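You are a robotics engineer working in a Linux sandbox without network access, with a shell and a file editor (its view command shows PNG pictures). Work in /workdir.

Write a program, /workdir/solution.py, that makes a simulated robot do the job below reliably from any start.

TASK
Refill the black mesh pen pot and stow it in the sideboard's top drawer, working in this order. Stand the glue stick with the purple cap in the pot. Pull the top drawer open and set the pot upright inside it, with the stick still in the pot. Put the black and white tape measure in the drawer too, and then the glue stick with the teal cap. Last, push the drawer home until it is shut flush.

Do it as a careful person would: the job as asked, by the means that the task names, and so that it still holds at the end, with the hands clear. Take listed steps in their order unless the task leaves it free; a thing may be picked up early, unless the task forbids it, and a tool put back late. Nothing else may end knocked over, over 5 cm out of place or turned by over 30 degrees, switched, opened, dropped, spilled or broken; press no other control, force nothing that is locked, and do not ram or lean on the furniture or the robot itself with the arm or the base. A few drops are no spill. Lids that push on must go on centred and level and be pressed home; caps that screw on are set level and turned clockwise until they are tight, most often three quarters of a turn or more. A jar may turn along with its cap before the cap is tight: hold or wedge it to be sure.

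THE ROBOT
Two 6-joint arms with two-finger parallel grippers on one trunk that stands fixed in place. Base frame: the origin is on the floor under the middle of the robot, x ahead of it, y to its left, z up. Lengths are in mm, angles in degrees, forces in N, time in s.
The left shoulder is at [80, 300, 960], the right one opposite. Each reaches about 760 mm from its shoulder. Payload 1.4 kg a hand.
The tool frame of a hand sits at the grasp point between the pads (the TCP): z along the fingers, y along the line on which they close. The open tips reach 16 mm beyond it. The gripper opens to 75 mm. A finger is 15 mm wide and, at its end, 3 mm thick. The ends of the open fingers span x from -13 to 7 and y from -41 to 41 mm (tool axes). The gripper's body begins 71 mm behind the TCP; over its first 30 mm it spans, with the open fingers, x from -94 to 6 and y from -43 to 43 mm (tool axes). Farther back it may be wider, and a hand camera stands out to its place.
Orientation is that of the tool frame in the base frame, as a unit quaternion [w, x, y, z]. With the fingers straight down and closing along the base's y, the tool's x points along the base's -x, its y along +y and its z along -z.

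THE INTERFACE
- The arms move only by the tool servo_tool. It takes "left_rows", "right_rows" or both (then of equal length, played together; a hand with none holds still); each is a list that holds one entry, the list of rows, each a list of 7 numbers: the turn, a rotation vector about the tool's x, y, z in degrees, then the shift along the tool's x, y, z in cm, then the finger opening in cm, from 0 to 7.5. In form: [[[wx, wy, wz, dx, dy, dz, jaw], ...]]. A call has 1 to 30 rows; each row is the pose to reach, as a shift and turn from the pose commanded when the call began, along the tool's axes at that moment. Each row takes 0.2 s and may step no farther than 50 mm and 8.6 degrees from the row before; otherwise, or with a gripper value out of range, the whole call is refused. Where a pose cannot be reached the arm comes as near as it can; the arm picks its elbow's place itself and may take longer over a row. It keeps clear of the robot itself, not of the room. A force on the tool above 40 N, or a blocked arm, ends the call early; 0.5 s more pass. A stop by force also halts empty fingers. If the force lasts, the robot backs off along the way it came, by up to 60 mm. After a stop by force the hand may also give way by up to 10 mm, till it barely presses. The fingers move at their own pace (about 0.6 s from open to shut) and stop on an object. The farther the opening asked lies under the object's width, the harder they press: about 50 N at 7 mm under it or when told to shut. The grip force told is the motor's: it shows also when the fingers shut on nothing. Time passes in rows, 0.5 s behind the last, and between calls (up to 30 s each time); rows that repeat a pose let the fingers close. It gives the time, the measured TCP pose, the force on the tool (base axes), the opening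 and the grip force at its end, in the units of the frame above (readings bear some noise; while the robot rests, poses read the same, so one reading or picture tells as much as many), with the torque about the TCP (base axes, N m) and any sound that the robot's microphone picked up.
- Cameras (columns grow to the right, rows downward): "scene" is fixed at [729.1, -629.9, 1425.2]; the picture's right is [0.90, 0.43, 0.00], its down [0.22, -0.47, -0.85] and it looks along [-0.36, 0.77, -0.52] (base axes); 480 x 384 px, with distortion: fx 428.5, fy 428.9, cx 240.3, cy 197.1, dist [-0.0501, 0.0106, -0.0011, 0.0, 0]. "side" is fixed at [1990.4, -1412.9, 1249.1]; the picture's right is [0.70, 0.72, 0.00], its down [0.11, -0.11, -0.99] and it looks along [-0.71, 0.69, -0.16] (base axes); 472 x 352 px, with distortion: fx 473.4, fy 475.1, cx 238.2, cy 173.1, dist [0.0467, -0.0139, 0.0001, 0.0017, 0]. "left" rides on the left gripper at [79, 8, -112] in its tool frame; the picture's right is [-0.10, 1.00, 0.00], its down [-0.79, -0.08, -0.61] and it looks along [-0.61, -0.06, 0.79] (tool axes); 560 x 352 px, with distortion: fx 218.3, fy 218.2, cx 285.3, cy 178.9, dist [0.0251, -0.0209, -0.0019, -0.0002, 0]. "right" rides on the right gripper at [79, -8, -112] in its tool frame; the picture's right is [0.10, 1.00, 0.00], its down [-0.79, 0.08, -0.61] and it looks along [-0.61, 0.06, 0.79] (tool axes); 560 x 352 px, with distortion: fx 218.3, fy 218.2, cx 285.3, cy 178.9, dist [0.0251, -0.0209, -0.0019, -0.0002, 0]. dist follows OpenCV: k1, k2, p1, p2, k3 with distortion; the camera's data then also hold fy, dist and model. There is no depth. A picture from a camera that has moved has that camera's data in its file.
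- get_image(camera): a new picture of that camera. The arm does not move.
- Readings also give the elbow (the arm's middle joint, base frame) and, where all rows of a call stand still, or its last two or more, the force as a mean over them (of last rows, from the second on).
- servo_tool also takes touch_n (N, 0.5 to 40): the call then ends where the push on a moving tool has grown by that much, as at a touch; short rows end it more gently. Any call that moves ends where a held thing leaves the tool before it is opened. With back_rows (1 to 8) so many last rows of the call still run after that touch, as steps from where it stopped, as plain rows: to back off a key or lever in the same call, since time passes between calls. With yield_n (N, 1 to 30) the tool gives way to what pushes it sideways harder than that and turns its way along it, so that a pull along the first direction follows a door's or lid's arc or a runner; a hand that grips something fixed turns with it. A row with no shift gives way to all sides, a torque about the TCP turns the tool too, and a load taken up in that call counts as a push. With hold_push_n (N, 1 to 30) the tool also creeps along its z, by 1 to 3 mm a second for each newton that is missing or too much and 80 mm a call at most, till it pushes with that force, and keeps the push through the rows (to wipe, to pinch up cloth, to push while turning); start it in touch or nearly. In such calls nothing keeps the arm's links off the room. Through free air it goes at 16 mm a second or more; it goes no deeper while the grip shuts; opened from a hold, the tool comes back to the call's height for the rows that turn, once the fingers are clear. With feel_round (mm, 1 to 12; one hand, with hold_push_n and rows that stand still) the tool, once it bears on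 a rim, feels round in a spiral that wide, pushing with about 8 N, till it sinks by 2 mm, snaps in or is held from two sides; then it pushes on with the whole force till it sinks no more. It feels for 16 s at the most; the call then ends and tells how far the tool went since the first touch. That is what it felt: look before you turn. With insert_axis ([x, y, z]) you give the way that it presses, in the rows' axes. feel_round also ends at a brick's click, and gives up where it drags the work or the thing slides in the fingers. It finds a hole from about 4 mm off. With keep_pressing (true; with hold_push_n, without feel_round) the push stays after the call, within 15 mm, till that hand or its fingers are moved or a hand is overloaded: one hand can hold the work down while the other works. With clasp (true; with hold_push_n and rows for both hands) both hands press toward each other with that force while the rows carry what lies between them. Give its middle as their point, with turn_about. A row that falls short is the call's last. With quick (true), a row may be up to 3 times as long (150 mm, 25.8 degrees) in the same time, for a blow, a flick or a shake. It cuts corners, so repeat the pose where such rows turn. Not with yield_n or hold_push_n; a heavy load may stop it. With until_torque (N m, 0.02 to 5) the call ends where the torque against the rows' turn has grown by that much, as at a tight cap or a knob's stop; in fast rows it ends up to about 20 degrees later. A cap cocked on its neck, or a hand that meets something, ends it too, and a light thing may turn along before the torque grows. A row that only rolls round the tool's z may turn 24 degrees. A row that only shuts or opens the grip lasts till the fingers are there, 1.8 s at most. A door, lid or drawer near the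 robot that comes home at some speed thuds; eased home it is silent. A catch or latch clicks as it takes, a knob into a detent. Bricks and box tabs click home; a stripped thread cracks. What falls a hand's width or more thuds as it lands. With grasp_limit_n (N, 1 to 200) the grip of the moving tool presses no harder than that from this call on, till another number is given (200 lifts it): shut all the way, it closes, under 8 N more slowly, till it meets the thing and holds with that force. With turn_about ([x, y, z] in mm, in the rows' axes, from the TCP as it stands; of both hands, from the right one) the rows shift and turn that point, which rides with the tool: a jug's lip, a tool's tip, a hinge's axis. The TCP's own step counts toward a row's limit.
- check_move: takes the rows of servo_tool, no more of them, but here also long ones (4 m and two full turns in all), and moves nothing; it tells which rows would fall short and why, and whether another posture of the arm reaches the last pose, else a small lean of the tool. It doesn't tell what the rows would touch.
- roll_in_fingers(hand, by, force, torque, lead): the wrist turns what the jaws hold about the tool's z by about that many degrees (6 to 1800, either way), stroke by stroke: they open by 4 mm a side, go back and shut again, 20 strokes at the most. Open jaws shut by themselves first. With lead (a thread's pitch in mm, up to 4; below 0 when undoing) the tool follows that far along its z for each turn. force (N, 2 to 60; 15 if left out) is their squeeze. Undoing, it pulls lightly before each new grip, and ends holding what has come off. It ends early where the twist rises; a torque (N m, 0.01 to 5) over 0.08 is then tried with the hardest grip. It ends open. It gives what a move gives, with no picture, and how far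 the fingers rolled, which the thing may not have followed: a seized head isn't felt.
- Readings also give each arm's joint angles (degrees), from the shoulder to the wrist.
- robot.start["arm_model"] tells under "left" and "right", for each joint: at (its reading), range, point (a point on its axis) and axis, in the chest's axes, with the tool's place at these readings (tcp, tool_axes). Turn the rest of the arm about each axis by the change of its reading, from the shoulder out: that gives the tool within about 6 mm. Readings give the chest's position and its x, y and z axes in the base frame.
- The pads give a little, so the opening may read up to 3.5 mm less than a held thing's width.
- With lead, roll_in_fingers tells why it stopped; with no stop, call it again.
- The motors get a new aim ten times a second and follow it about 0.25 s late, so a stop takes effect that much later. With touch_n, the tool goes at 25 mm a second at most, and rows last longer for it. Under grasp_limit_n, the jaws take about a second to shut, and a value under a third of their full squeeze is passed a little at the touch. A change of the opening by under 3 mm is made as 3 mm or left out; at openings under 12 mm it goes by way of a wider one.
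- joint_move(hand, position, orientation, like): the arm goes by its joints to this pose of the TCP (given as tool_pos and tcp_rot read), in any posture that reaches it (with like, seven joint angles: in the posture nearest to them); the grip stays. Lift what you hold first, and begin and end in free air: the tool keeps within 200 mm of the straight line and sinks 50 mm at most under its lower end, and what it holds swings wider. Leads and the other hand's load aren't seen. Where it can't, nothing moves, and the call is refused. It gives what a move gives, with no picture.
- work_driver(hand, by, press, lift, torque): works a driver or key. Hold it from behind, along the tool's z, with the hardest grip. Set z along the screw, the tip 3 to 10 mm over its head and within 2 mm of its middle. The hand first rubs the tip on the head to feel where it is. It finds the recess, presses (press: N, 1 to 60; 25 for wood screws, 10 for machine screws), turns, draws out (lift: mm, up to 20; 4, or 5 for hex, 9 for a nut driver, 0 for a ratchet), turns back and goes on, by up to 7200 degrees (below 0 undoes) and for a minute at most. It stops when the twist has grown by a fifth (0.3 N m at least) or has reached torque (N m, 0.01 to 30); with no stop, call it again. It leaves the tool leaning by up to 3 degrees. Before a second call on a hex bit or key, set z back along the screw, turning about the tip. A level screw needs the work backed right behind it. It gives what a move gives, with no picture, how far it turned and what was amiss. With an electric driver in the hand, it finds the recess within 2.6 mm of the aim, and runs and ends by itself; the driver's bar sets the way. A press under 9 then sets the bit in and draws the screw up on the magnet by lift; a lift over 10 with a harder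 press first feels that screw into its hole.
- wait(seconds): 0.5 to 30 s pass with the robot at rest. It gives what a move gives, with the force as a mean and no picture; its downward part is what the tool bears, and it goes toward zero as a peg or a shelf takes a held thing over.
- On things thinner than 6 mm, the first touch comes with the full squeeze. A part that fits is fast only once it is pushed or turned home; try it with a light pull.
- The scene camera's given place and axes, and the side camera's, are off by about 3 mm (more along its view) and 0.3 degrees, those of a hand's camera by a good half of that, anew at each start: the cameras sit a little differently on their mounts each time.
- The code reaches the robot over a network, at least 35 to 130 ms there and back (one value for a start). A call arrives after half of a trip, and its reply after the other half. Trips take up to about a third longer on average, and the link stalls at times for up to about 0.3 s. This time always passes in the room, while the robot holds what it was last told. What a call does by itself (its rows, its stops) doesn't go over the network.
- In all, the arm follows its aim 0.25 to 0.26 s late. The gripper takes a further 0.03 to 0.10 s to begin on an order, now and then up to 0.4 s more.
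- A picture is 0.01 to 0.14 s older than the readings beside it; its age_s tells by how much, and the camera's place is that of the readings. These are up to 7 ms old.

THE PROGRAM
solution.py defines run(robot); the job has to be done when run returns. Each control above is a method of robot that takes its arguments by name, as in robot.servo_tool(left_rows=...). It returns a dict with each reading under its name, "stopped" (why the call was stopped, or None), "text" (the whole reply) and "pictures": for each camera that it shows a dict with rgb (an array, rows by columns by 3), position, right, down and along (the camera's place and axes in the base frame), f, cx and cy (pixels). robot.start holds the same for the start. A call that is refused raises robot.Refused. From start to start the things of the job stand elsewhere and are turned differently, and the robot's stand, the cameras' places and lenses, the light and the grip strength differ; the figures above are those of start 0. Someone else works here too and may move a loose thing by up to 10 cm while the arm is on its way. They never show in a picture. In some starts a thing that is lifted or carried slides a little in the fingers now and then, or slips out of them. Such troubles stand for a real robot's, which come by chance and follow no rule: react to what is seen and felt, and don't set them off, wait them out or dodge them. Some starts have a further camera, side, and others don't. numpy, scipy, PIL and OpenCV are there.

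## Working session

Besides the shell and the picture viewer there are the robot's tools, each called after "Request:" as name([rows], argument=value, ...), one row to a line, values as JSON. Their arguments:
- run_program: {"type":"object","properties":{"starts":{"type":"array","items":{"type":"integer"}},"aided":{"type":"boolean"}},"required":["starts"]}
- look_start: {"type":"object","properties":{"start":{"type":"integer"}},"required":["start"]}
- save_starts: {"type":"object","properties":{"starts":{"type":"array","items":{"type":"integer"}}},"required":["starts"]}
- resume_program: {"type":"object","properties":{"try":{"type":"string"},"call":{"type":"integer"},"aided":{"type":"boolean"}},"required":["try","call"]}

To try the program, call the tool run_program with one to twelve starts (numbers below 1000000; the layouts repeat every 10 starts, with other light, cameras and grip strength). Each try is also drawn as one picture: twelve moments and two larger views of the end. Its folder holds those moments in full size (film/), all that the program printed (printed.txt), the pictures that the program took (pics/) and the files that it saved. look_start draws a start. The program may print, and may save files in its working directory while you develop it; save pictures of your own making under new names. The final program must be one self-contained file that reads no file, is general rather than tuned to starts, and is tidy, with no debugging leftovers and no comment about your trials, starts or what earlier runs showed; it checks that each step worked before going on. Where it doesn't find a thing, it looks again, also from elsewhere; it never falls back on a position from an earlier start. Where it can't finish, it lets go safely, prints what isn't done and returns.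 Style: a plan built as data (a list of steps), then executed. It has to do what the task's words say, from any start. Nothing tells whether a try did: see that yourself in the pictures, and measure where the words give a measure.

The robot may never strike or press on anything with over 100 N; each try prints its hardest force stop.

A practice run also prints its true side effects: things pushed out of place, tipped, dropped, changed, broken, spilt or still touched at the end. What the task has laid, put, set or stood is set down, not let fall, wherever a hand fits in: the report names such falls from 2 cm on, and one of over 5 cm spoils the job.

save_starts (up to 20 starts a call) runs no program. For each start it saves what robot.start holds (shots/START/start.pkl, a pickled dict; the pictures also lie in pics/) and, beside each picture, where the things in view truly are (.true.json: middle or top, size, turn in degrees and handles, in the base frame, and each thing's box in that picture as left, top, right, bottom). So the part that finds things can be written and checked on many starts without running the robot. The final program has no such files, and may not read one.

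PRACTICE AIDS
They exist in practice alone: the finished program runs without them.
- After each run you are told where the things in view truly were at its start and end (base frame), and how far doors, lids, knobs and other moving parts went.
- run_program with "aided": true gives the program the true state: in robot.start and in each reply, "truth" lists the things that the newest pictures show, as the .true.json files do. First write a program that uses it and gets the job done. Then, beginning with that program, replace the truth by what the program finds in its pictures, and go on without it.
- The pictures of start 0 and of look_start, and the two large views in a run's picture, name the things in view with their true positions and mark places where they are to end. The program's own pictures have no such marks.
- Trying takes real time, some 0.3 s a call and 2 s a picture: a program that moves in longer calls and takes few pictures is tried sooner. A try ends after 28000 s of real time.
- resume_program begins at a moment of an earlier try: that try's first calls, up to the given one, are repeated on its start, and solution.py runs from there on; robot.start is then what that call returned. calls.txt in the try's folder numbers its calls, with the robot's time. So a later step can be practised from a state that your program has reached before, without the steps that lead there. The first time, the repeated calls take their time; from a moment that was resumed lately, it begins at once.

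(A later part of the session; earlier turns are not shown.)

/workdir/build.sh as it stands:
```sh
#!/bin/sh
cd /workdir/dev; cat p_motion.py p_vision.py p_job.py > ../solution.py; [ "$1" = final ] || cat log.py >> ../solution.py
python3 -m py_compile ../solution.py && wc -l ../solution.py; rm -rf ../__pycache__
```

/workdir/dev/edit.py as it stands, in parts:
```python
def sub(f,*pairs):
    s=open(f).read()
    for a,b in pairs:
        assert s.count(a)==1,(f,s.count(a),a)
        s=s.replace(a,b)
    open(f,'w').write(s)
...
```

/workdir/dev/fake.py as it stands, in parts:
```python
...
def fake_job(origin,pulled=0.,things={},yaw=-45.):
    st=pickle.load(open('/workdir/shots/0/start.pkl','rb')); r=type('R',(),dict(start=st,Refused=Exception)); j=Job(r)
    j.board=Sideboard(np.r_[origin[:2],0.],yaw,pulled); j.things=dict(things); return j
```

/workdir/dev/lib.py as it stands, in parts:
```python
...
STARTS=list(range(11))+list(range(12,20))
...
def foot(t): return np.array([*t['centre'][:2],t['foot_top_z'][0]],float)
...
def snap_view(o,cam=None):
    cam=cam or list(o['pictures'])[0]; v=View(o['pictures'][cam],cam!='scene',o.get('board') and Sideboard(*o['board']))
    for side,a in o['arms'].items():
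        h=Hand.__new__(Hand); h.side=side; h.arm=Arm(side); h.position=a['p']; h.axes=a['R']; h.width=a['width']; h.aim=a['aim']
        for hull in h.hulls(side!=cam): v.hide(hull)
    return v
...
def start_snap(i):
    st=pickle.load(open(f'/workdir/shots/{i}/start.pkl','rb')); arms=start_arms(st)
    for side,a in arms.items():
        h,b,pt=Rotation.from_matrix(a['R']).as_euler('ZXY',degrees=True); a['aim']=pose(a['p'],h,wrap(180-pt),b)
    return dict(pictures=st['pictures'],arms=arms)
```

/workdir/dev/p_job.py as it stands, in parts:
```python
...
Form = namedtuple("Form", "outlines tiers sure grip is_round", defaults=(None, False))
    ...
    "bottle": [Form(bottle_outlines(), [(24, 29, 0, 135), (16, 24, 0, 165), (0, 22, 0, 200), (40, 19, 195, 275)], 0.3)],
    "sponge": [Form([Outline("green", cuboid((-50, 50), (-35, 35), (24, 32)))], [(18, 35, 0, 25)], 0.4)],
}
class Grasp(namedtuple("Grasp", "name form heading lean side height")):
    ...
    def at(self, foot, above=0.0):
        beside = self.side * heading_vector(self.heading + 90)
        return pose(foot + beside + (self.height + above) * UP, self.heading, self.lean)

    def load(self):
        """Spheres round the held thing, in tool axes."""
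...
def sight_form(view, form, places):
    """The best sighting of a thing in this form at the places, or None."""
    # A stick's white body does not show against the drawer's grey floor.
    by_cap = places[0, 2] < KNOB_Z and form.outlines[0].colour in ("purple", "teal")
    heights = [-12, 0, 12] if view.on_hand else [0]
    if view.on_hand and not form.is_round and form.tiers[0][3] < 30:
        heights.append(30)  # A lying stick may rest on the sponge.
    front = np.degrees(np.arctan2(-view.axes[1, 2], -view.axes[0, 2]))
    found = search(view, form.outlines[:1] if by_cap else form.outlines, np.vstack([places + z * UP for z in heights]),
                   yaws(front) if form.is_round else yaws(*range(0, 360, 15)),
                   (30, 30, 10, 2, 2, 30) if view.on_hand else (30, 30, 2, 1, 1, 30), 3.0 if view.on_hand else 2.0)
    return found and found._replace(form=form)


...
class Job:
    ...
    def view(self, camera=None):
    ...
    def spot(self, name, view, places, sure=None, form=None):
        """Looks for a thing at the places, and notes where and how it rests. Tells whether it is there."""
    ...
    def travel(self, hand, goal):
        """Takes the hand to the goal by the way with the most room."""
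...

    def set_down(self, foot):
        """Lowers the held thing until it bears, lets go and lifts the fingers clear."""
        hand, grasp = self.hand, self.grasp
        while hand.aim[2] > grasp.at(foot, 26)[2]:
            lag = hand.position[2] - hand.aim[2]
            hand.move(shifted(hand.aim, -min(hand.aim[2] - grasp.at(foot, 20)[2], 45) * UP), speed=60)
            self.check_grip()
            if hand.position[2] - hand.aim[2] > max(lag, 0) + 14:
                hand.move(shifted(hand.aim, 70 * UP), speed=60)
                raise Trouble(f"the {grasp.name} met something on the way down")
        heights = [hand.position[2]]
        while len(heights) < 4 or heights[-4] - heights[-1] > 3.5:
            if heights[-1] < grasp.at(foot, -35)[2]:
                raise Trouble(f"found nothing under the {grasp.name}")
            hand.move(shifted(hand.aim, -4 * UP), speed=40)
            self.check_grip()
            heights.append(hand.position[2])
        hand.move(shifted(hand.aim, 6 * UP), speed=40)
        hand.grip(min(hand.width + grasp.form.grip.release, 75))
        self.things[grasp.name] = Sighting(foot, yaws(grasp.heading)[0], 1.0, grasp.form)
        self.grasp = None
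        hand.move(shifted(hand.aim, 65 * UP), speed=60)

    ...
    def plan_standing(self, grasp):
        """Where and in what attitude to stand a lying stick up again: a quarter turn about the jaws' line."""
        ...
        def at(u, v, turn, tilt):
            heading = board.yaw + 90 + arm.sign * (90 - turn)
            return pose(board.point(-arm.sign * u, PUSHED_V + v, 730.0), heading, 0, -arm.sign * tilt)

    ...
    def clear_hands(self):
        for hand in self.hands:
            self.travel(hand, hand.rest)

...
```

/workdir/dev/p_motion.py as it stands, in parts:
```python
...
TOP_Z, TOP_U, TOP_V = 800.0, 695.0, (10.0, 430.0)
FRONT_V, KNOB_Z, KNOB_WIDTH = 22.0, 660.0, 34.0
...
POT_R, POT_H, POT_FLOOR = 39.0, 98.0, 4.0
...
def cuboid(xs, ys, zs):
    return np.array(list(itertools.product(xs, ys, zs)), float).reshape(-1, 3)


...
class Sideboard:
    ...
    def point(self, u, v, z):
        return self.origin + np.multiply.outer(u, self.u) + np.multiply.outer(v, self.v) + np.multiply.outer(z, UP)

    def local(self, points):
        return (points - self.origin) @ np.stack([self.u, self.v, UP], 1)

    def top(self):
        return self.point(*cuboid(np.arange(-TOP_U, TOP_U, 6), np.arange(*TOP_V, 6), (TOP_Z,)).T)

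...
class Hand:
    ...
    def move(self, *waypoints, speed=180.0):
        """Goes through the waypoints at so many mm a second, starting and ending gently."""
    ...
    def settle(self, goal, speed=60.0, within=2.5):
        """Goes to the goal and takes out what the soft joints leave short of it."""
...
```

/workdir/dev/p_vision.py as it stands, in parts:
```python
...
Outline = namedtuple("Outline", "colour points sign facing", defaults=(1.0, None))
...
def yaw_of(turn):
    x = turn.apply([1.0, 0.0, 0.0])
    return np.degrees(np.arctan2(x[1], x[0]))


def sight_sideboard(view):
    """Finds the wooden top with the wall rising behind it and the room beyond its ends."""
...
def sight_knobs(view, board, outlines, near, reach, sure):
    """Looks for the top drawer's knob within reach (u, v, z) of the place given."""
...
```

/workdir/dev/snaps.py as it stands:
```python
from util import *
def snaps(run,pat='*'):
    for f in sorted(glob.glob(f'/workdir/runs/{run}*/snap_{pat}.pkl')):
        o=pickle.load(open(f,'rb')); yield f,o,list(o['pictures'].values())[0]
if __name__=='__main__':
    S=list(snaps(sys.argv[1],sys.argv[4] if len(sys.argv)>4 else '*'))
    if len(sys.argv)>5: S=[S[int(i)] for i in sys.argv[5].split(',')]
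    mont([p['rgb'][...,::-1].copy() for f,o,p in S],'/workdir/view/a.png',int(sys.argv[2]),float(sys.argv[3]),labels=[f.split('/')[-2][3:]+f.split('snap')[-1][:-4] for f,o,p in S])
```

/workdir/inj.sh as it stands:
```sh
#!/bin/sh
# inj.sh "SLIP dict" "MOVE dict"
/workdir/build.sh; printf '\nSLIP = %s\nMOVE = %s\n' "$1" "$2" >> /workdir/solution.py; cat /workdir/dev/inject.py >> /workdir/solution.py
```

```bash
cd /workdir && sed -n 361,700p dev/p_job.py
```

```text
            if heights[-1] < grasp.at(foot, -35)[2]:
                raise Trouble(f"found nothing under the {grasp.name}")
            hand.move(shifted(hand.aim, -4 * UP), speed=40)
            self.check_grip()
            heights.append(hand.position[2])
        hand.move(shifted(hand.aim, 6 * UP), speed=40)
        hand.grip(min(hand.width + grasp.form.grip.release, 75))
        self.things[grasp.name] = Sighting(foot, yaws(grasp.heading)[0], 1.0, grasp.form)
        self.grasp = None
        hand.move(shifted(hand.aim, 65 * UP), speed=60)

    # The stick into the pot

    def plan_standing(self, grasp):
        """Where and in what attitude to stand a lying stick up again: a quarter turn about the jaws' line."""
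        arm = self.hand.arm
        cap_ahead = abs(wrap(yaw_of(self.things[grasp.name].turn) - grasp.heading)) < 90
        upright = grasp._replace(form=FORMS[grasp.name][0], lean=grasp.lean + (90 if cap_ahead else -90),
                                 height=LYING_GRIP)
        feet = self.home * [1, 1, 0] + cuboid((0, -30, 30), (0, -30, 30), (TOP_Z,))
        options = [(upright._replace(heading=arm.azimuth(foot) + turn), foot)
                   for foot in feet for turn in range(-120, 121, 15)]
        merits = merit(arm, [[g.at(foot), g.at(foot, 110)] for g, foot in options], 34, self.solids(grasp.name))
        merits -= [0.1 * np.linalg.norm(foot - self.home) + 0.03 * abs(g.heading - grasp.heading) for g, foot in options]
        return merits.max(), *options[merits.argmax()]

    def stand_up(self):
        _, self.grasp, foot = self.plan_standing(self.grasp)
        self.travel(self.hand, self.grasp.at(foot, 110))
        self.hand.settle(self.grasp.at(foot, 40))
        self.set_down(foot)

    def plan_insertion(self, grasp):
        if not grasp.form.is_round:
            return self.plan_standing(grasp)
        arm, foot = self.hand.arm, self.things["pot"].position + POT_FLOOR * UP
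        turns = np.arange(-90, 91, 10)
        grasps = [grasp._replace(heading=arm.azimuth(foot) + turn) for turn in turns]
        ways = [[g.at(foot), g.at(foot, 120), self.pot_look(g)] for g in grasps]
        merits = merit(arm, ways, 34, self.solids("pot", grasp.name)) - 0.05 * np.abs(turns)
        return merits.max(), grasps[merits.argmax()]

    def pot_look(self, grasp):
        """A pose from which the pot shows beside the held stick."""
        foot = self.things["pot"].position - 75 * heading_vector(grasp.heading + 90)
        return look_pose(foot + 50 * UP, grasp.at(foot, 130)[2], grasp.heading, grasp.lean, 13)

    def fill_pot(self, name):
        if "pot" not in self.things:
            self.seek("pot")
        for _ in range(4):
            if not self.grasp and not self.take(name, self.plan_insertion):
                return
            if self.grasp.form.is_round:
                break
            self.stand_up()
        else:
            raise Trouble(f"the {name} does not stay standing")
        hand = self.hand
        for _ in range(5):
            self.grasp = self.plan_insertion(self.grasp)[1]
            self.travel(hand, self.pot_look(self.grasp))
            if not self.look_over("pot"):
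                continue
            hand.settle(shifted(self.grasp.at(self.things["pot"].position, 122),
                                -70 * heading_vector(self.grasp.heading + 40)), speed=90)
            self.check_grip()
            if self.spot("pot", self.view(), self.around("pot", 20), 0.35):
                break
        else:
            raise Trouble("cannot get over the pot")
        foot = self.things["pot"].position
        hand.settle(self.grasp.at(foot, 118))
        self.set_down(np.r_[foot[:2], TOP_Z + POT_FLOOR])
        del self.things[name]

    def pot_filled(self, name):
        for turn in (0, -30, 30):
            self.look_down(self.things["pot"].position + 50 * UP, 975, turn)
            view = self.view()
            if self.spot("pot", view, self.around("pot", 140)) and self.spot_stick_in_pot(view):
                return True
        self.fallen.add(name)
        return False

    # The drawer

    def use_drawer_hand(self):
        """Takes the arm that has the most room in front of the sideboard."""
        self.use(min(self.hands, key=lambda hand: self.board.local(hand.arm.base)[1]))

    def spot_knobs(self, reach):
        """Finds the shut drawer's knob among the others, from one place or another in front of them."""
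        hand, board = self.hand, self.board
        hand.jaw = 62.0
        for u, back in ((0, 220), (90, 250), (-90, 190)):
            self.travel(hand, pose(board.point(u, -back, KNOB_Z + 100), board.yaw + 90, 45))
            knob = sight_knobs(self.view(), board, "knobs", board.point(0.0, 0.0, KNOB_Z), (reach, 20, 54), 0.45)
            if knob is not None:
                return knob
        raise Trouble("cannot make out the knobs of the shut sideboard")

    def attitudes(self):
        arm, ahead = self.hand.arm, self.board.yaw + 90
        return [np.array([ahead - arm.sign * turn, lean, bank]) for turn, lean, bank in
                itertools.product((-5, 0, 5, 10), (57, 62, 67, 72), range(-45, 46, 9))]

    def pull_length(self, start):
        """How far the arm can draw the knob back from this pose."""
        lengths = np.arange(0, 286, 5)
        spare, gap = margins(self.hand.arm, np.array([shifted(start, -d * self.board.v) for d in lengths]), 40, [TRUNK])
        return lengths[max(np.argmin(np.r_[(spare > 3) & (gap > 10), False]) - 1, 0)]

    def open_drawer(self):
        if self.board.pulled > ENOUGH_PULL:
            return
        self.use_drawer_hand()
        hand, board = self.hand, self.board
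        knob = board.point(0.0, -board.pulled, KNOB_Z) if board.pulled > 20 else self.spot_knobs(72)
        hand.jaw = 62.0
        poses = np.array([np.r_[board.point(0.0, -4.0, KNOB_Z), attitude] for attitude in self.attitudes()])
        spare, gap = margins(hand.arm, poses, 62, board.solids(knob=False))
        merits = (np.minimum([self.pull_length(p) for p in poses], 270) + 6 * np.minimum(gap, 8)
                  + np.minimum(spare, 10) - 0.2 * np.abs(poses[:, 5]))
        attitude = poses[merits.argmax(), 3:]
        self.travel(hand, np.r_[knob - 85 * board.v, attitude])
        for short in (85, 38, 4):
            for _ in range(3):
                hand.settle(np.r_[knob - short * board.v, attitude])
                knob = sight_knobs(self.view(), board, "knob", knob, (42, 40, 42) if short > 50 else (18, 0, 18), 0.4)
                if knob is None:
                    hand.move(shifted(hand.aim, (short - 85) * board.v), speed=60)
                    raise Trouble("lost sight of the drawer's knob")
                if np.linalg.norm(knob - short * board.v - hand.position) < 4 + short / 4:
                    break
        hand.grip(0)
        if abs(hand.width - KNOB_WIDTH) < 5:
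            start = hand.position
            hand.move(shifted(hand.aim, -min(self.pull_length(hand.aim), 285 - board.pulled) * board.v), speed=80)
            hand.move(shifted(hand.aim, 0.6 * ((hand.position - hand.aim[:3]) @ board.v) * board.v), speed=40)
            board.pulled += (start - hand.position) @ board.v
        held = abs(hand.width - KNOB_WIDTH) < 5
        hand.grip(70)
        away = np.cross(hand.axes[:, 1], board.v)
        away *= np.sign(away[2]) / np.linalg.norm(away)
        hand.move(shifted(hand.aim, 50 * away - 14 * board.v), speed=60)
        self.travel(hand, hand.rest)
        if not held:
            raise Trouble("the fingers did not hold the drawer's knob")

    def drawer_views(self):
        """Views down into the open drawer, by the hand that is to fill it."""
        board = self.board
        if self.on_top():
            self.use_nearest(self.things[self.on_top()[0]].position)
        self.hand.jaw = 75.0
        for u, turn, height in ((20.0, 0, 900), (-40.0, 25, 880), (60.0, -25, 920)):
            middle = board.point(u, (INSIDE_V[0] - board.pulled) / 2, FLOOR_Z)
            self.travel(self.hand, look_pose(middle, height, self.hand.arm.azimuth(middle) + turn, 5, 16))
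            yield self.view()

    def drawer_open(self):
        """Measures the opening as the arm that is to fill the drawer sees it."""
        board = self.board
        for view in self.drawer_views():
            top = sight_edge(view, board, TOP_V[0] + np.arange(-45.0, 46.0, 2), 778)
            if top is None:
                continue
            offset = top - TOP_V[0]
            front = sight_edge(view, board, FRONT_V + offset - board.pulled + np.arange(-30.0, 41.0, 2), 777)
            if front is not None:
                board.origin, board.pulled = board.point(0.0, offset, 0.0), FRONT_V + offset - front
                self.clutter = sight_clutter(view, board)
                return board.pulled > ENOUGH_PULL
        return False

    def plan_place(self, grasp, wish):
        """The clear place on the drawer's floor nearest to the wish, and the heading for it."""
        arm, board = self.hand.arm, self.board
        places = cuboid(range(-130, 131, 20), np.arange(100, min(board.pulled - 20, 230), 15), (FLOOR_Z,))
        feet = board.point(*(places - [0, board.pulled, 0]).T)
        room = np.linalg.norm(feet[:, None] - self.clutter, axis=2).min(1, initial=70)
        liking = 0.5 * room - 0.08 * np.linalg.norm(places[:, :2] - wish, axis=1)
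        options = [(k, grasp._replace(heading=arm.azimuth(feet[k]) + turn), liking[k] - 0.03 * abs(turn))
                   for k in np.argsort(-liking)[:50] for turn in (-30, -15, 0, 15, 30)]
        ways = [[g.at(feet[k], above) for above in (0, 50, 100, 170, 260)] for k, g, _ in options]
        opening = np.mean(grasp.form.grip.widths) + grasp.form.grip.release
        merits = merit(arm, ways, opening, self.solids(grasp.name), grasp.load()) + [o[2] for o in options]
        k, grasp, _ = options[merits.argmax()]
        return merits.max(), grasp, feet[k]

    def stow(self, name, wish):
        if not self.grasp and not self.take(name, lambda grasp: self.plan_place(grasp, wish)):
            return
        rating, self.grasp, foot = self.plan_place(self.grasp, wish)
        if rating < 0:
            raise Trouble(f"no room for the {name} in the drawer")
        hand, over = self.hand, self.grasp.at(foot, 260)
        self.travel(hand, over)
        hand.move(self.grasp.at(foot, 110), speed=90)
        hand.settle(self.grasp.at(foot, 65))
        self.check_grip()
        self.set_down(foot)
        hand.move(over, speed=120)

    def stowed(self, name, wish):
        placed = self.things.get(name)
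        for view in self.drawer_views():
            if (self.spot(name, view, self.around(name, 50), 0.36) if placed else
                    self.spot(name, view, self.board.floor())) and (name != "pot" or self.spot_stick_in_pot(view)):
                self.things[name] = placed or self.things[name]
                return True
        self.things.pop(name, None)
        self.fallen.add(name)
        return False

    def plan_push(self):
        """The first pose of the push, and its change for each mm.

        The hand lies on its side, so that its knuckles stay clear of the overhanging top,
        and swivels on its fingertips as the arm stretches.
        """
        board, arm = self.board, self.hand.arm

        def at(u, v, turn, tilt):
            heading = board.yaw + 90 + arm.sign * (90 - turn)
            return pose(board.point(-arm.sign * u, PUSHED_V + v, 730.0), heading, 0, -arm.sign * tilt)

        options = cuboid((0, 55, 110, 150), (0, 10, 20, 25), (-10, 0, 10))
        ways = np.array([np.linspace(at(u, -board.pulled - 45, first, tilt), at(u, 45, last, tilt), 7)
                         for tilt in (60, 70, 80) for u, first, last in options])
        spare, gap = (values.min(1) for values in margins(arm, ways, 0, [TRUNK]))
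        swivel = np.abs(ways[:, -1, 3] - ways[:, 0, 3])
        way = ways[np.argmax(np.minimum(spare, 16) + np.minimum(gap, 40) + 0.4 * np.abs(ways[:, 0, 5]) - 0.05 * swivel)]
        return way[0], (way[-1] - way[0]) / (board.pulled + 90)

    def shut_drawer(self):
        """Pushes on the drawer's front with the shut fingertips, and eases it home."""
        self.use_drawer_hand()
        hand, board = self.hand, self.board
        start, onward = self.plan_push()
        hand.jaw = 0.0
        self.travel(hand, start)
        hand.clicked &= board.pulled == 0
        steps_after_click = 5 if board.pulled else 25
        while steps_after_click:
            left = PUSHED_V - board.local(hand.position)[1]
            step, speed = (min(left - 25, 100), 35) if left > 35 else (2.5 if hand.clicked else 4, 20)
            steps_after_click -= hand.clicked
            done = hand.move(hand.aim + step * onward, speed=speed)
            if not done or left < -45 or left < 35 and hand.force @ board.v < (-22 if hand.clicked else -27):
                break
        board.pulled = 0.0 if hand.clicked else max(PUSHED_V - board.local(hand.position)[1], 0.0)
        lag = (hand.aim[:3] - hand.position) @ board.v
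        hand.move(shifted(hand.aim, -(lag + 45) * board.v), speed=60)

    def drawer_shut(self):
        """The catch has clicked, and the drawer's knob stands in line with the others."""
        return self.hand.clicked and self.spot_knobs(72) is not None

    # Start and end

    def let_go(self):
        """Sets what is held back down where it was taken, and takes the hands clear."""
        if self.grasp:
            foot = self.things[self.grasp.name].position
            self.travel(self.hand, self.grasp.at(foot, 110))
            self.set_down(foot)
        self.clear_hands()

    def clear_hands(self):
        for hand in self.hands:
            self.travel(hand, hand.rest)

    def find_sideboard(self):
        for hand in self.hands:
            hand.move(shifted(hand.aim, max(0, 1000 - hand.aim[2]) * UP), hand.rest)
        for camera in ["scene"] + [name for name in self.robot.start["pictures"] if name != "scene"]:
            view = self.view(camera)
            board = self.board = sight_sideboard(view)
            if board:
                break
        else:
            raise Trouble("cannot make out the sideboard")
        knob = sight_knobs(view, board, "knobs", board.point(0.0, 0.0, KNOB_Z), (TOP_U, 24, 0), 0.4)
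        if knob is None:
            self.use_drawer_hand()
            board.origin = board.point(board.local(self.hand.arm.base)[0] + 80, 0.0, 0.0)
            knob = board.point(board.local(self.spot_knobs(450))[0], 0.0, 0.0)
        board.origin = knob * [1, 1, 0]

    def find_things(self):
        view = self.view("scene")
        for name in ("bottle", "sponge"):
            self.spot(name, view, self.board.top())
        self.seek("pot", "purple stick", "teal stick", "tape")
        self.home = self.things["purple stick"].position


Step = namedtuple("Step", "words action check arguments", defaults=(None, ()))

PLAN = [
    Step("find the sideboard", Job.find_sideboard),
    Step("find the things on it", Job.find_things),
    Step("stand the purple glue stick in the pot", Job.fill_pot, Job.pot_filled, ("purple stick",)),
    Step("pull the top drawer open", Job.open_drawer, Job.drawer_open),
    Step("set the pot in the drawer", Job.stow, Job.stowed, ("pot", (70, 135))),
    Step("put the tape measure in the drawer", Job.stow, Job.stowed, ("tape", (-40, 185))),
    Step("put the teal glue stick in the drawer", Job.stow, Job.stowed, ("teal stick", (-55, 115))),
    Step("push the drawer shut", Job.shut_drawer, Job.drawer_shut),
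    Step("take the hands clear", Job.clear_hands),
]


def carry_out(job, step):
    for _ in range(4):
        try:
            step.action(job, *step.arguments)
            if step.check is None or step.check(job, *step.arguments):
                return True
            print(f"{step.words}: the check failed")
        except (Trouble, job.robot.Refused) as trouble:
            print(f"{step.words}: {trouble}")
    return False


def run(robot):
    job = Job(robot)
    for index, step in enumerate(PLAN):
        if not carry_out(job, step):
            carry_out(job, Step("let go", Job.let_go))
            print("Not done: " + "; ".join(later.words for later in PLAN[index:]))
            return
```

```bash
cd /workdir && cat dev/log.py dev/inject.py dev/fake.py dev/lib.py dev/edit.py dev/t8.py dev/t9.py
```

```text
# ==== practice logging ====
import pickle, traceback, functools
LOG = open('log.txt', 'w'); STATE = dict(depth=0, n=0, calls=0)
def fmt(x):
    if isinstance(x, Sighting): return 'S(%s yaw%.0f tilt%.0f q%.2f)' % (('lying ' if x.form and not any(x.form is f[0] for f in FORMS.values()) else '') + fmt(x.position), yaw_of(x.turn), np.degrees(np.arccos(min(1, x.turn.apply(UP)[2]))), x.quality)
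    if isinstance(x, Form): return 'form'
    if isinstance(x, np.ndarray): return '[' + ' '.join('%.1f' % v for v in x.ravel()[:6]) + ']'
    if isinstance(x, (float, np.floating)): return '%.1f' % x
    if isinstance(x, (tuple, list)): return '(' + ','.join(fmt(v) for v in x[:6]) + ')'
    if isinstance(x, Hand): return x.side
    if isinstance(x, (str, int, bool, np.bool_, np.integer)) or x is None: return str(x)
    return '.'
def log(t): LOG.write(' ' * STATE['depth'] + t + '\n'); LOG.flush()
def traced(cls, name, enter=True, extra=None):
    f = getattr(cls, name)
    @functools.wraps(f)
    def g(self, *a, **k):
        if enter: log('> %s %s' % (name, fmt(a)))
        STATE['depth'] += 1
        try: r = f(self, *a, **k)
        except Trouble as e:
            if not getattr(e, 'told', 0): log('!! TROUBLE %s' % e); e.told = 1
            raise
        finally: STATE['depth'] -= 1
        if r is not None or not enter or extra: log('< %s %s %s %s' % (name, '' if enter else fmt(a), fmt(r), extra(self, *a) if extra else ''))
        return r
    setattr(cls, name, g)
for n in 'stand_up seek look_over close_in pick set_down travel'.split(): traced(Job, n)
traced(Job, 'plan_grasp', False)
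traced(Job, 'spot', False, lambda s, n, *a: fmt(s.things.get(n)) + ' raw ' + fmt(STATE.get('raw')) + ' droop ' + fmt(s.hand.droop.as_rotvec(degrees=True)))
traced(Job, 'spot_stick_in_pot', False, lambda s, *a: fmt(s.stick_offset) + ' raw ' + fmt(STATE.get('raw')))
_search = search
def search(*a, **k): STATE['raw'] = r = _search(*a, **k); return r
_knobs = sight_knobs
def sight_knobs(*a): r = _knobs(*a); log('knob %s raw %s' % (fmt(r), fmt(STATE.get('raw')))); return r
_edge = sight_edge
def sight_edge(*a): r = _edge(*a); log('edge %s' % fmt(r)); return r
def stepped(f):
    def g(job, *a):
        log('=== %s %s' % (f.__name__, fmt(a))); r = f(job, *a)
        log('=== %s -> %s board %s' % (f.__name__, r, job.board and fmt((job.board.origin, job.board.yaw, job.board.pulled)))); return r
    return g
PLAN = [s._replace(action=stepped(s.action), check=s.check and stepped(s.check)) for s in PLAN]
_play = Hand.play
def play(self, poses, **k):
    r = _play(self, poses, **k); o = STATE['reply']
    g = STATE['job'].grasp if 'job' in STATE else None; held = ''
    if g and 'truth' in o:
        c = [t for t in o['truth'] if t['name'] in ('glue stick', 'pen pot', 'tape measure') and np.linalg.norm(t['centre'] - self.position) < 90]
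        held = ''.join(' H[%s %s/%s]' % (t['name'][:3], fmt((t['centre'] - self.position) @ self.axes), t.get('tilt')) for t in c)
    log('%s #%d t%.0f aim %s err %s F %s w%.1f %s %s%s' % (self.side[0], STATE['calls'], o['clock'], fmt(poses[-1]), fmt(self.position - poses[-1][:3]), fmt(self.force), self.width, o.get('heard', ''), (o['stopped'] or '')[:110], held + ('' if r else ' RESYNC')))
    return r
Hand.play = play
_init = Job.__init__
def init(self, robot): _init(self, robot); STATE['job'] = self
Job.__init__ = init
class Proxy:
    def __init__(s, r): s.r = r; s.start = r.start; s.Refused = r.Refused
    def servo_tool(s, **k): STATE['calls'] += 1; STATE['reply'] = o = s.r.servo_tool(**k); return o
    def get_image(s, camera):
        STATE['calls'] += 1; STATE['n'] += 1; o = dict(s.r.get_image(camera=camera)); j = STATE['job']
        o['grasp'] = j.grasp and (j.grasp.name,) + tuple(j.grasp)[2:]; o['forms'] = {k: [f is t.form for f in FORMS[k]].index(True) for k, t in j.things.items()}; o['arms'] = {h.side: dict(droop=h.droop.as_quat(), p=h.position, R=h.axes, width=h.width, aim=h.aim) for h in j.hands}
        o['board'] = j.board and (j.board.origin, j.board.yaw, j.board.pulled); o['things'] = {k: (t.position, t.turn.as_quat()) for k, t in j.things.items()}
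        pickle.dump(o, open('snap_%03d_%s_x.pkl' % (STATE['n'], camera), 'wb')); log('snap %d %s' % (STATE['n'], camera))
        for t in o.get('truth', []):
            if t['name'] in ('glue stick', 'pen pot', 'tape measure'): log('   T %s %s tilt %s z %s' % (t['name'], t['centre'], t.get('tilt'), t.get('foot_top_z')))
        return o
_run = run
def run(robot):
    try: _run(Proxy(robot))
    except Exception: log(traceback.format_exc()); print(traceback.format_exc()[-600:])

# ==== practice: injected troubles ====
RNG = np.random.default_rng()
DONE = set()
_check = Job.check_grip
def check_grip(self):
    g = self.grasp
    key = g and g.name
    if g and key in SLIP and key not in DONE:
        DONE.add(key); h = self.hand; height, tilt = SLIP[key]
        a = RNG.uniform(0, 2 * np.pi) if key != 'tape' else np.pi / 2 * RNG.choice([-1, 1])
        h.move(shifted(h.aim, (height - 30) * UP) + [0, 0, 0, 0, tilt * np.cos(a), tilt * np.sin(a)], speed=100)
        log('INJECT slip %s' % key); h.grip(h.width + 20)
        h.move(shifted(h.aim, 90 * UP) - [0, 0, 0, 0, tilt * np.cos(a), tilt * np.sin(a)], speed=100); h.grip(0)
    _check(self)
Job.check_grip = check_grip
_pick = Job.pick
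def pick(self, name, *a):
    if name in MOVE and ('m', name) not in DONE and name in self.things:
        DONE.add(('m', name)); t = self.things[name]; d = MOVE[name] * heading_vector(RNG.uniform(0, 360))
        self.things[name] = t._replace(position=t.position + d); log('INJECT move %s %s' % (name, fmt(d)))
    return _pick(self, name, *a)
Job.pick = pick
from lib import *
import lib
exec(compile(open('/workdir/dev/p_job.py').read(),'p_job','exec'),globals())
def fake_job(origin,pulled=0.,things={},yaw=-45.):
    st=pickle.load(open('/workdir/shots/0/start.pkl','rb')); r=type('R',(),dict(start=st,Refused=Exception)); j=Job(r)
    j.board=Sideboard(np.r_[origin[:2],0.],yaw,pulled); j.things=dict(things); return j
from data import *
import time
class DBG:
    move=staticmethod(lambda *a:None)
for f in ('p_motion','p_vision','p_job'): exec(compile(open(f'/workdir/dev/{f}.py').read(),f,'exec'),globals())
np.set_printoptions(precision=1,suppress=True,linewidth=220)
STARTS=list(range(11))+list(range(12,20))
def draw(view,outlines,s,img=None,k=1,col=(0,0,255)):
    if img is None:
        img=(view.rgb[...,::-1]*np.where(view.seen,1,.6)[...,None]+np.where(view.seen,0,40)[...,None]*np.array([1,0,0])).astype(np.uint8)
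        if k!=1: img=cv2.resize(img,None,fx=k,fy=k,interpolation=cv2.INTER_CUBIC)
    if s is None: return img
    for o in outlines:
        if o.facing is not None and facing(view,s.position,s.turn.apply(o.facing))<.5: continue
        P=s.position+s.turn.apply(o.points); P=P[view.depth(P)>20]
        h=cv2.convexHull((((view.project(P)+.5)*k-.5)*16).astype(np.int32)); cv2.polylines(img,[h],True,col,1,cv2.LINE_AA,4)
    return img
def hide_arms(v,p,arms,cam):
    for side,a in arms.items():
        cover(v,a['p'],a['R'],a['width'])
        if side!=cam:
            h,b,pt=Rotation.from_matrix(a['R']).as_euler('ZXY',degrees=True); A=Arm(side)
            _,links,r=A.solve(pose(a['p'],h,wrap(180-pt),b)[None]); 
            for c,rr in zip(links[0],r): v.hide(c+rr*.75*cuboid(*[(-1,1)]*3))
            for x,y,z,rr in A.spheres(a['width'])[1]: v.hide(a['p']+a['R']@[x,y,z]+rr*.75*cuboid(*[(-1,1)]*3))
def start_arms(st):
    return {s:dict(p=np.array(st[s+'_tool_pos']),R=Rotation.from_quat(np.roll(st[s+'_tcp_rot'],-1)).as_matrix(),width=75.) for s in ('left','right')}
def foot(t): return np.array([*t['centre'][:2],t['foot_top_z'][0]],float)
TURNS={'tape':yaws(*range(0,360,15)),'bottle':yaws(*range(0,360,20))}
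def turns_for(n,v): return TURNS.get(n,yaws(np.degrees(np.arctan2(-v.axes[1,2],-v.axes[0,2]))))
def snap_view(o,cam=None):
    cam=cam or list(o['pictures'])[0]; v=View(o['pictures'][cam],cam!='scene',o.get('board') and Sideboard(*o['board']))
    for side,a in o['arms'].items():
        h=Hand.__new__(Hand); h.side=side; h.arm=Arm(side); h.position=a['p']; h.axes=a['R']; h.width=a['width']; h.aim=a['aim']
        for hull in h.hulls(side!=cam): v.hide(hull)
    return v
def load(run,n):
    f=glob.glob(f'/workdir/runs/{run}*/snap_{n:03d}_*.pkl')[0]; return pickle.load(open(f,'rb'))
def thing(o,n): p,q=o['things'][n]; return Sighting(p,Rotation.from_quat(q),1)

def start_snap(i):
    st=pickle.load(open(f'/workdir/shots/{i}/start.pkl','rb')); arms=start_arms(st)
    for side,a in arms.items():
        h,b,pt=Rotation.from_matrix(a['R']).as_euler('ZXY',degrees=True); a['aim']=pose(a['p'],h,wrap(180-pt),b)
    return dict(pictures=st['pictures'],arms=arms)
def sub(f,*pairs):
    s=open(f).read()
    for a,b in pairs:
        assert s.count(a)==1,(f,s.count(a),a)
        s=s.replace(a,b)
    open(f,'w').write(s)
def between(f,a,b,new):
    s=open(f).read(); assert s.count(a)==1,(s.count(a),a); i=s.index(a); j=s.index(b,i) if b else len(s); open(f,'w').write(s[:i]+new+s[j:])
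from lib import *
from util import mont
import time
ims=[];L=[]
for run,ns in (('014_start0',(9,10,12)),('014_start2',(8,9,10)),('014_start5',(7,8,9)),('014_start7',(9,10,12))):
  for n in ns:
    o=load(run,n); v=snap_view(o); b=Sideboard(*o['board']); t0=time.time(); img=draw(v,[],None); r=[]
    for name,k,col in (('purple stick',0,(0,255,0)),('purple stick',1,(0,0,255)),('sponge',0,(255,0,0))):
        s=sight_form(v,FORMS[name][k],b.top())
        if s: draw(v,s.form.outlines,s,img,1,col); r.append('%s yaw%.0f q%.2f'%(s.position+(s.turn.apply([-30,0,12]) if k else 0),yaw_of(s.turn),s.quality))
    print(run,n,r,[t['centre'] for t in o['truth'] if t['name']=='glue stick' and t['tilt']>40],'%.1fs'%(time.time()-t0)); ims.append(img);L.append(run+':%d'%n)
mont(ims,'/workdir/view/a.png',3,1,labels=L)
from lib import *
from util import mont
ims=[]
for run,n in (('014_start2',9),('014_start5',9),('014_start7',10),('014_start0',9)):
    o=load(run,n); v=snap_view(o); b=Sideboard(*o['board']); t=[t for t in o['truth'] if t['name']=='sponge'][0]
    c=np.array([*t['centre'][:2],800.])
    best=[]
    for a in (36,39,42,45,48,51):
      for bb in (30,33,36):
        out=[Outline("green", cuboid((-a,a), (-bb,bb), (25, 32)))]
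        s=search(v,out,c+cuboid(range(-20,21,10),range(-20,21,10),(0,)),yaws(*range(0,180,15)),(30,30,3,2,2,30),3.,2)
        best.append((round(s.quality,2),a,bb,round(yaw_of(s.turn)),s))
    best.sort(key=lambda x:-x[0]); print([x[:4] for x in best[:5]])
    q,a,bb,_,s=best[0]; img=draw(v,[Outline("green", cuboid((-a,a), (-bb,bb), (25, 32)))],s,k=3); x,y=(v.project(c)*3).astype(int); ims.append(np.pad(img,((200,200),(200,200),(0,0)))[y:y+400,x:x+400])
mont(ims,'/workdir/view/a.png',4,1)
```

```bash
cd /workdir/dev && cat > /tmp/e.py <<'EOF'
from edit import *
f='p_job.py'
sub(f,('''[Form([Outline("green", cuboid((-50, 50), (-35, 35), (24, 32)))], [(18, 35, 0, 25)], 0.4)],''',
 '''[Form([Outline("green", cuboid((-45, 45), (-30.5, 30.5), (25, 32)))], [(15, 31, 0, 25)], 0.6)],'''),
('''        view = self.view("scene")
        for name in ("bottle", "sponge"):
            self.spot(name, view, self.board.top())
''','''        view, places = self.view("scene"), self.board.top()
        for name in ("bottle", "sponge"):
            if self.spot(name, view, places):
                places = places[np.linalg.norm(places - self.things[name].position, axis=1) > 110]
'''),
('''    by_cap = places[0, 2] < KNOB_Z and''','''    by_cap = (places[:, 2] < KNOB_Z).any() and'''),
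('''    def set_down(self, foot):
        """Lowers the held thing until it bears, lets go and lifts the fingers clear."""
        hand, grasp = self.hand, self.grasp
''','''    def set_down(self, grasp, foot):
        """Lowers the held thing until it bears, lets go and lifts the fingers clear."""
        hand = self.hand
'''),
('''        _, self.grasp, foot = self.plan_standing(self.grasp)
        self.travel(self.hand, self.grasp.at(foot, 110))
        self.hand.settle(self.grasp.at(foot, 40))
        self.set_down(foot)
''','''        _, upright, foot = self.plan_standing(self.grasp)
        self.travel(self.hand, upright.at(foot, 110))
        self.hand.settle(upright.at(foot, 40))
        self.set_down(upright, foot)
'''),
('self.set_down(np.r_[foot[:2], TOP_Z + POT_FLOOR])','self.set_down(self.grasp, np.r_[foot[:2], TOP_Z + POT_FLOOR])'),
('''        self.set_down(foot)
        hand.move(over''','''        self.set_down(self.grasp, foot)
        hand.move(over'''),
('''            self.set_down(foot)
        self.clear_hands()''','''            self.set_down(self.grasp, foot)
        self.clear_hands()'''),
)
EOF
PYTHONPATH=. python3 /tmp/e.py && cat data.py | head -40 && cat > t10.py <<'EOF'
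from fake import *
# sponge / bottle from the scene camera on saved starts; empty places
for i in STARTS:
    o=start_snap(i); tr=json.load(open(glob.glob(f'/workdir/shots/{i}/pics/*scene.true.json')[0]))
    v=snap_view(o,'scene'); b=sight_sideboard(v); o['board']=(b.origin,b.yaw,0); v=snap_view(o,'scene')
    k=sight_knobs(v,b,'knobs',b.point(0.,0.,KNOB_Z),(TOP_U,24,0),.4)
    if k is not None: b.origin=k*[1,1,0]
    j=fake_job(b.origin,yaw=b.yaw); j.view=lambda c=None:v
    places=b.top(); r=[]
    for name in ('bottle','sponge'):
        if j.spot(name,v,places):
            places=places[np.linalg.norm(places-j.things[name].position,axis=1)>110]
            T=[t for t in (tr['things'] if isinstance(tr,dict) else tr) if name in t['name']]
            r.append('%s q%.2f err %s'%(name,j.things[name].quality,T and (j.things[name].position-T[0]['centre'])[:2]))
        else: r.append(name+' none')
    print(i,r)
print(j.spot('tape',v,np.zeros((0,3))))
EOF
python3 t10.py
```

```text
from snaps import *
def named(truth):
    """job things by my names; sticks told apart later by caller"""
    out={}
    for t in truth:
        n={'pen pot':'pot','tape measure':'tape'}.get(t['name'],t['name'])
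        if n=='spray bottle' and 'size' in t: n='bottle'
        if n=='glue stick': out.setdefault('sticks',[]).append(t)
        elif n in ('pot','tape','bottle','top craft sideboard drawer'): out.setdefault(n,t)
    return out
def crop(p,X,half,size=160):
    c=proj(p,X); d=(np.array(X)-p['position'])@np.array(p['along']); r=half*p['f']/d
    M=np.array([[2*r/size,0,c[0]-r],[0,2*r/size,c[1]-r]])
    return cv2.warpAffine(p['rgb'][...,::-1],M,(size,size),flags=cv2.INTER_CUBIC|cv2.WARP_INVERSE_MAP)
0 ['bottle q0.40 err [  16.5 -340.5]', 'sponge q0.74 err [0.4 4.9]']
1 ['bottle q0.63 err [ 20.8 -29.4]', 'sponge q1.00 err [-7.2 -5.6]']
2 ['bottle q0.57 err [  9.2 -10.2]', 'sponge q0.89 err [-6.2  5.1]']
3 ['bottle q0.58 err [ 20.6 -16.1]', 'sponge q0.96 err [-3.9 -2.7]']
4 ['bottle q0.65 err [ 36.9 -17.2]', 'sponge q1.00 err [9.  1.9]']
5 ['bottle q0.67 err [29.6 -5.5]', 'sponge q1.00 err [-0.6 11.6]']
6 ['bottle q0.36 err [38.1 24.2]', 'sponge none']
7 ['bottle q0.58 err [ 27.8 -26.6]', 'sponge q1.00 err [ 3.2 -3.7]']
8 ['bottle q0.65 err [ 20.  -26.2]', 'sponge q0.64 err [-5.1 -6.3]']
9 ['bottle q0.46 err [ 30.9 -24.9]', 'sponge q0.77 err [ 6.7 -7.1]']
10 ['bottle q0.61 err [35.5 -6.9]', 'sponge q1.00 err [ 1.5 12. ]']
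12 ['bottle q0.58 err [14.3  5.3]', 'sponge q0.90 err [-1.8 15.3]']
13 ['bottle q0.52 err [ 28.3 -21.7]', 'sponge q0.95 err [ 1.5 -2.1]']
14 ['bottle q0.57 err [ 22.3 -17.7]', 'sponge q1.00 err [-6.2  2.1]']
15 ['bottle q0.55 err [ 21.3 -25. ]', 'sponge q1.00 err [-4.7 -3.1]']
16 ['bottle q0.46 err [ 35.9 -22.9]', 'sponge q0.98 err [ 6.3 -1.3]']
17 ['bottle q0.55 err [26.7 -5.4]', 'sponge q1.00 err [-0.1 13.4]']
18 ['bottle q0.54 err [ 23.6 -35. ]', 'sponge q0.68 err [  0.9 -12.4]']
19 ['bottle q0.37 err [ 31.5 -29.3]', 'sponge q1.00 err [ 2.8 -4.8]']
False
```

```bash
cd /workdir/dev && cat > t11.py <<'EOF'
from fake import *
import sys
for d in sorted(glob.glob('/workdir/runs/01[234]_*')):
    run=d.split('/')[-1]
    fs=sorted(glob.glob(d+'/snap_*scene_x.pkl'))
    if len(fs)<2: continue
    o=pickle.load(open(fs[1],'rb')); v=snap_view(o,'scene'); b=Sideboard(*o['board'])
    j=fake_job(b.origin,yaw=b.yaw); places=b.top(); r=[]
    for name in ('bottle','sponge'):
        if j.spot(name,v,places):
            places=places[np.linalg.norm(places-j.things[name].position,axis=1)>110]
            r.append('%s q%.2f at %s yaw %.0f'%(name,j.things[name].quality,b.local(j.things[name].position)[:2],yaw_of(j.things[name].turn)))
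        else: r.append(name+' none')
    print(run,r,[(t['name'],b.local(np.array(t['centre'],float))[:2]) for t in o.get('truth',[]) if t['name'] in('spray bottle','sponge') and 'size' in t])
EOF
python3 t11.py; cd ..; ./inj.sh "{'purple stick':(70,0),'pot':(70,0),'tape':(70,0),'teal stick':(70,0)}" "{}"
```

```text
012_start24 ['bottle q0.58 at [-268.   364.1] yaw -42', 'sponge q0.98 at [-266.6  101.3] yaw 135'] [('spray bottle', array([-269.5,  364.8]))]
012_start31 ['bottle q0.54 at [-280.8  366.2] yaw -42', 'sponge q0.91 at [-272.9  101.9] yaw 135'] [('spray bottle', array([-274.2,  357.3]))]
012_start36 ['bottle q0.62 at [-252.1  363.5] yaw -50', 'sponge q0.91 at [-260.    97.8] yaw 134'] [('spray bottle', array([-260.5,  353. ]))]
012_start47 ['bottle q0.46 at [-277.9  366.6] yaw -43', 'sponge q1.00 at [-270.8  101.2] yaw 135'] [('spray bottle', array([-274.2,  366.2]))]
012_start9 ['bottle q0.48 at [-275.8  363.8] yaw -40', 'sponge q0.78 at [-267.7   99.3] yaw 136'] [('spray bottle', array([-278.3,  359.7]))]
013_start100 ['bottle q0.53 at [-272.2  367.1] yaw -43', 'sponge q1.00 at [-270.9  101.5] yaw 135'] [('spray bottle', array([-267. ,  361.3]))]
013_start101 ['bottle q0.47 at [-280.   369.6] yaw -43', 'sponge q0.97 at [-273.4  101.7] yaw 135'] [('spray bottle', array([-268.2,  361.1]))]
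013_start102 ['bottle q0.48 at [-274.7  366.1] yaw -42', 'sponge q0.73 at [-268.8  101.6] yaw 136'] [('spray bottle', array([-271.9,  358.3]))]
013_start103 ['bottle q0.51 at [-281.1  369.1] yaw -42', 'sponge q0.97 at [-269.   104.8] yaw 138'] [('spray bottle', array([-266.6,  371.4]))]
013_start104 ['bottle q0.50 at [-270.2  362.7] yaw -44', 'sponge q1.00 at [-269.   100.3] yaw 135'] [('spray bottle', array([-267.9,  362.9]))]
013_start105 ['bottle q0.54 at [-277.   367.3] yaw -42', 'sponge q0.95 at [-271.2  103.9] yaw 136'] [('spray bottle', array([-267. ,  367.4]))]
013_start106 ['bottle q0.55 at [-276.4  367.3] yaw -43', 'sponge q0.99 at [-274.3  100.4] yaw 135'] [('spray bottle', array([-266.7,  359.1]))]
013_start107 ['bottle q0.73 at [-268.1  365.4] yaw -42', 'sponge q1.00 at [-268.4  102.3] yaw 135'] [('spray bottle', array([-272.7,  364.5]))]
013_start108 ['bottle q0.62 at [-266.8  361.9] yaw -42', 'sponge q0.77 at [-268.3  100.1] yaw 135'] [('spray bottle', array([-270. ,  360.9]))]
013_start109 ['bottle q0.54 at [-285.5  362.4] yaw -58', 'sponge q0.89 at [-269.7  100. ] yaw 135'] [('spray bottle', array([-272.9,  352. ]))]
013_start36 ['bottle q0.63 at [-250.   364.9] yaw -51', 'sponge q0.91 at [-259.5   97.8] yaw 134'] [('spray bottle', array([-259.9,  353. ]))]
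013_start47 ['bottle q0.48 at [-274.5  362.9] yaw -42', 'sponge q1.00 at [-269.4  101.3] yaw 135'] [('spray bottle', array([-272.6,  366.2]))]
014_start0 ['bottle q0.65 at [-279.8  367.4] yaw -40', 'sponge q1.00 at [-272.5  101.1] yaw 136'] [('spray bottle', array([-268.6,  358.2]))]
014_start2 ['bottle q0.56 at [-287.9  362.7] yaw -65', 'sponge q0.88 at [-274.5  102.9] yaw 137'] [('spray bottle', array([-265.6,  363.9]))]
014_start5 ['bottle q0.67 at [-274.4  369.1] yaw -34', 'sponge q1.00 at [-271.7  100.4] yaw 135'] [('spray bottle', array([-263.4,  352.9]))]
014_start7 ['bottle q0.57 at [-269.8  362.9] yaw -44', 'sponge q1.00 at [-267.9  100.6] yaw 135'] [('spray bottle', array([-273.4,  361.2]))]
1357 ../solution.py
```

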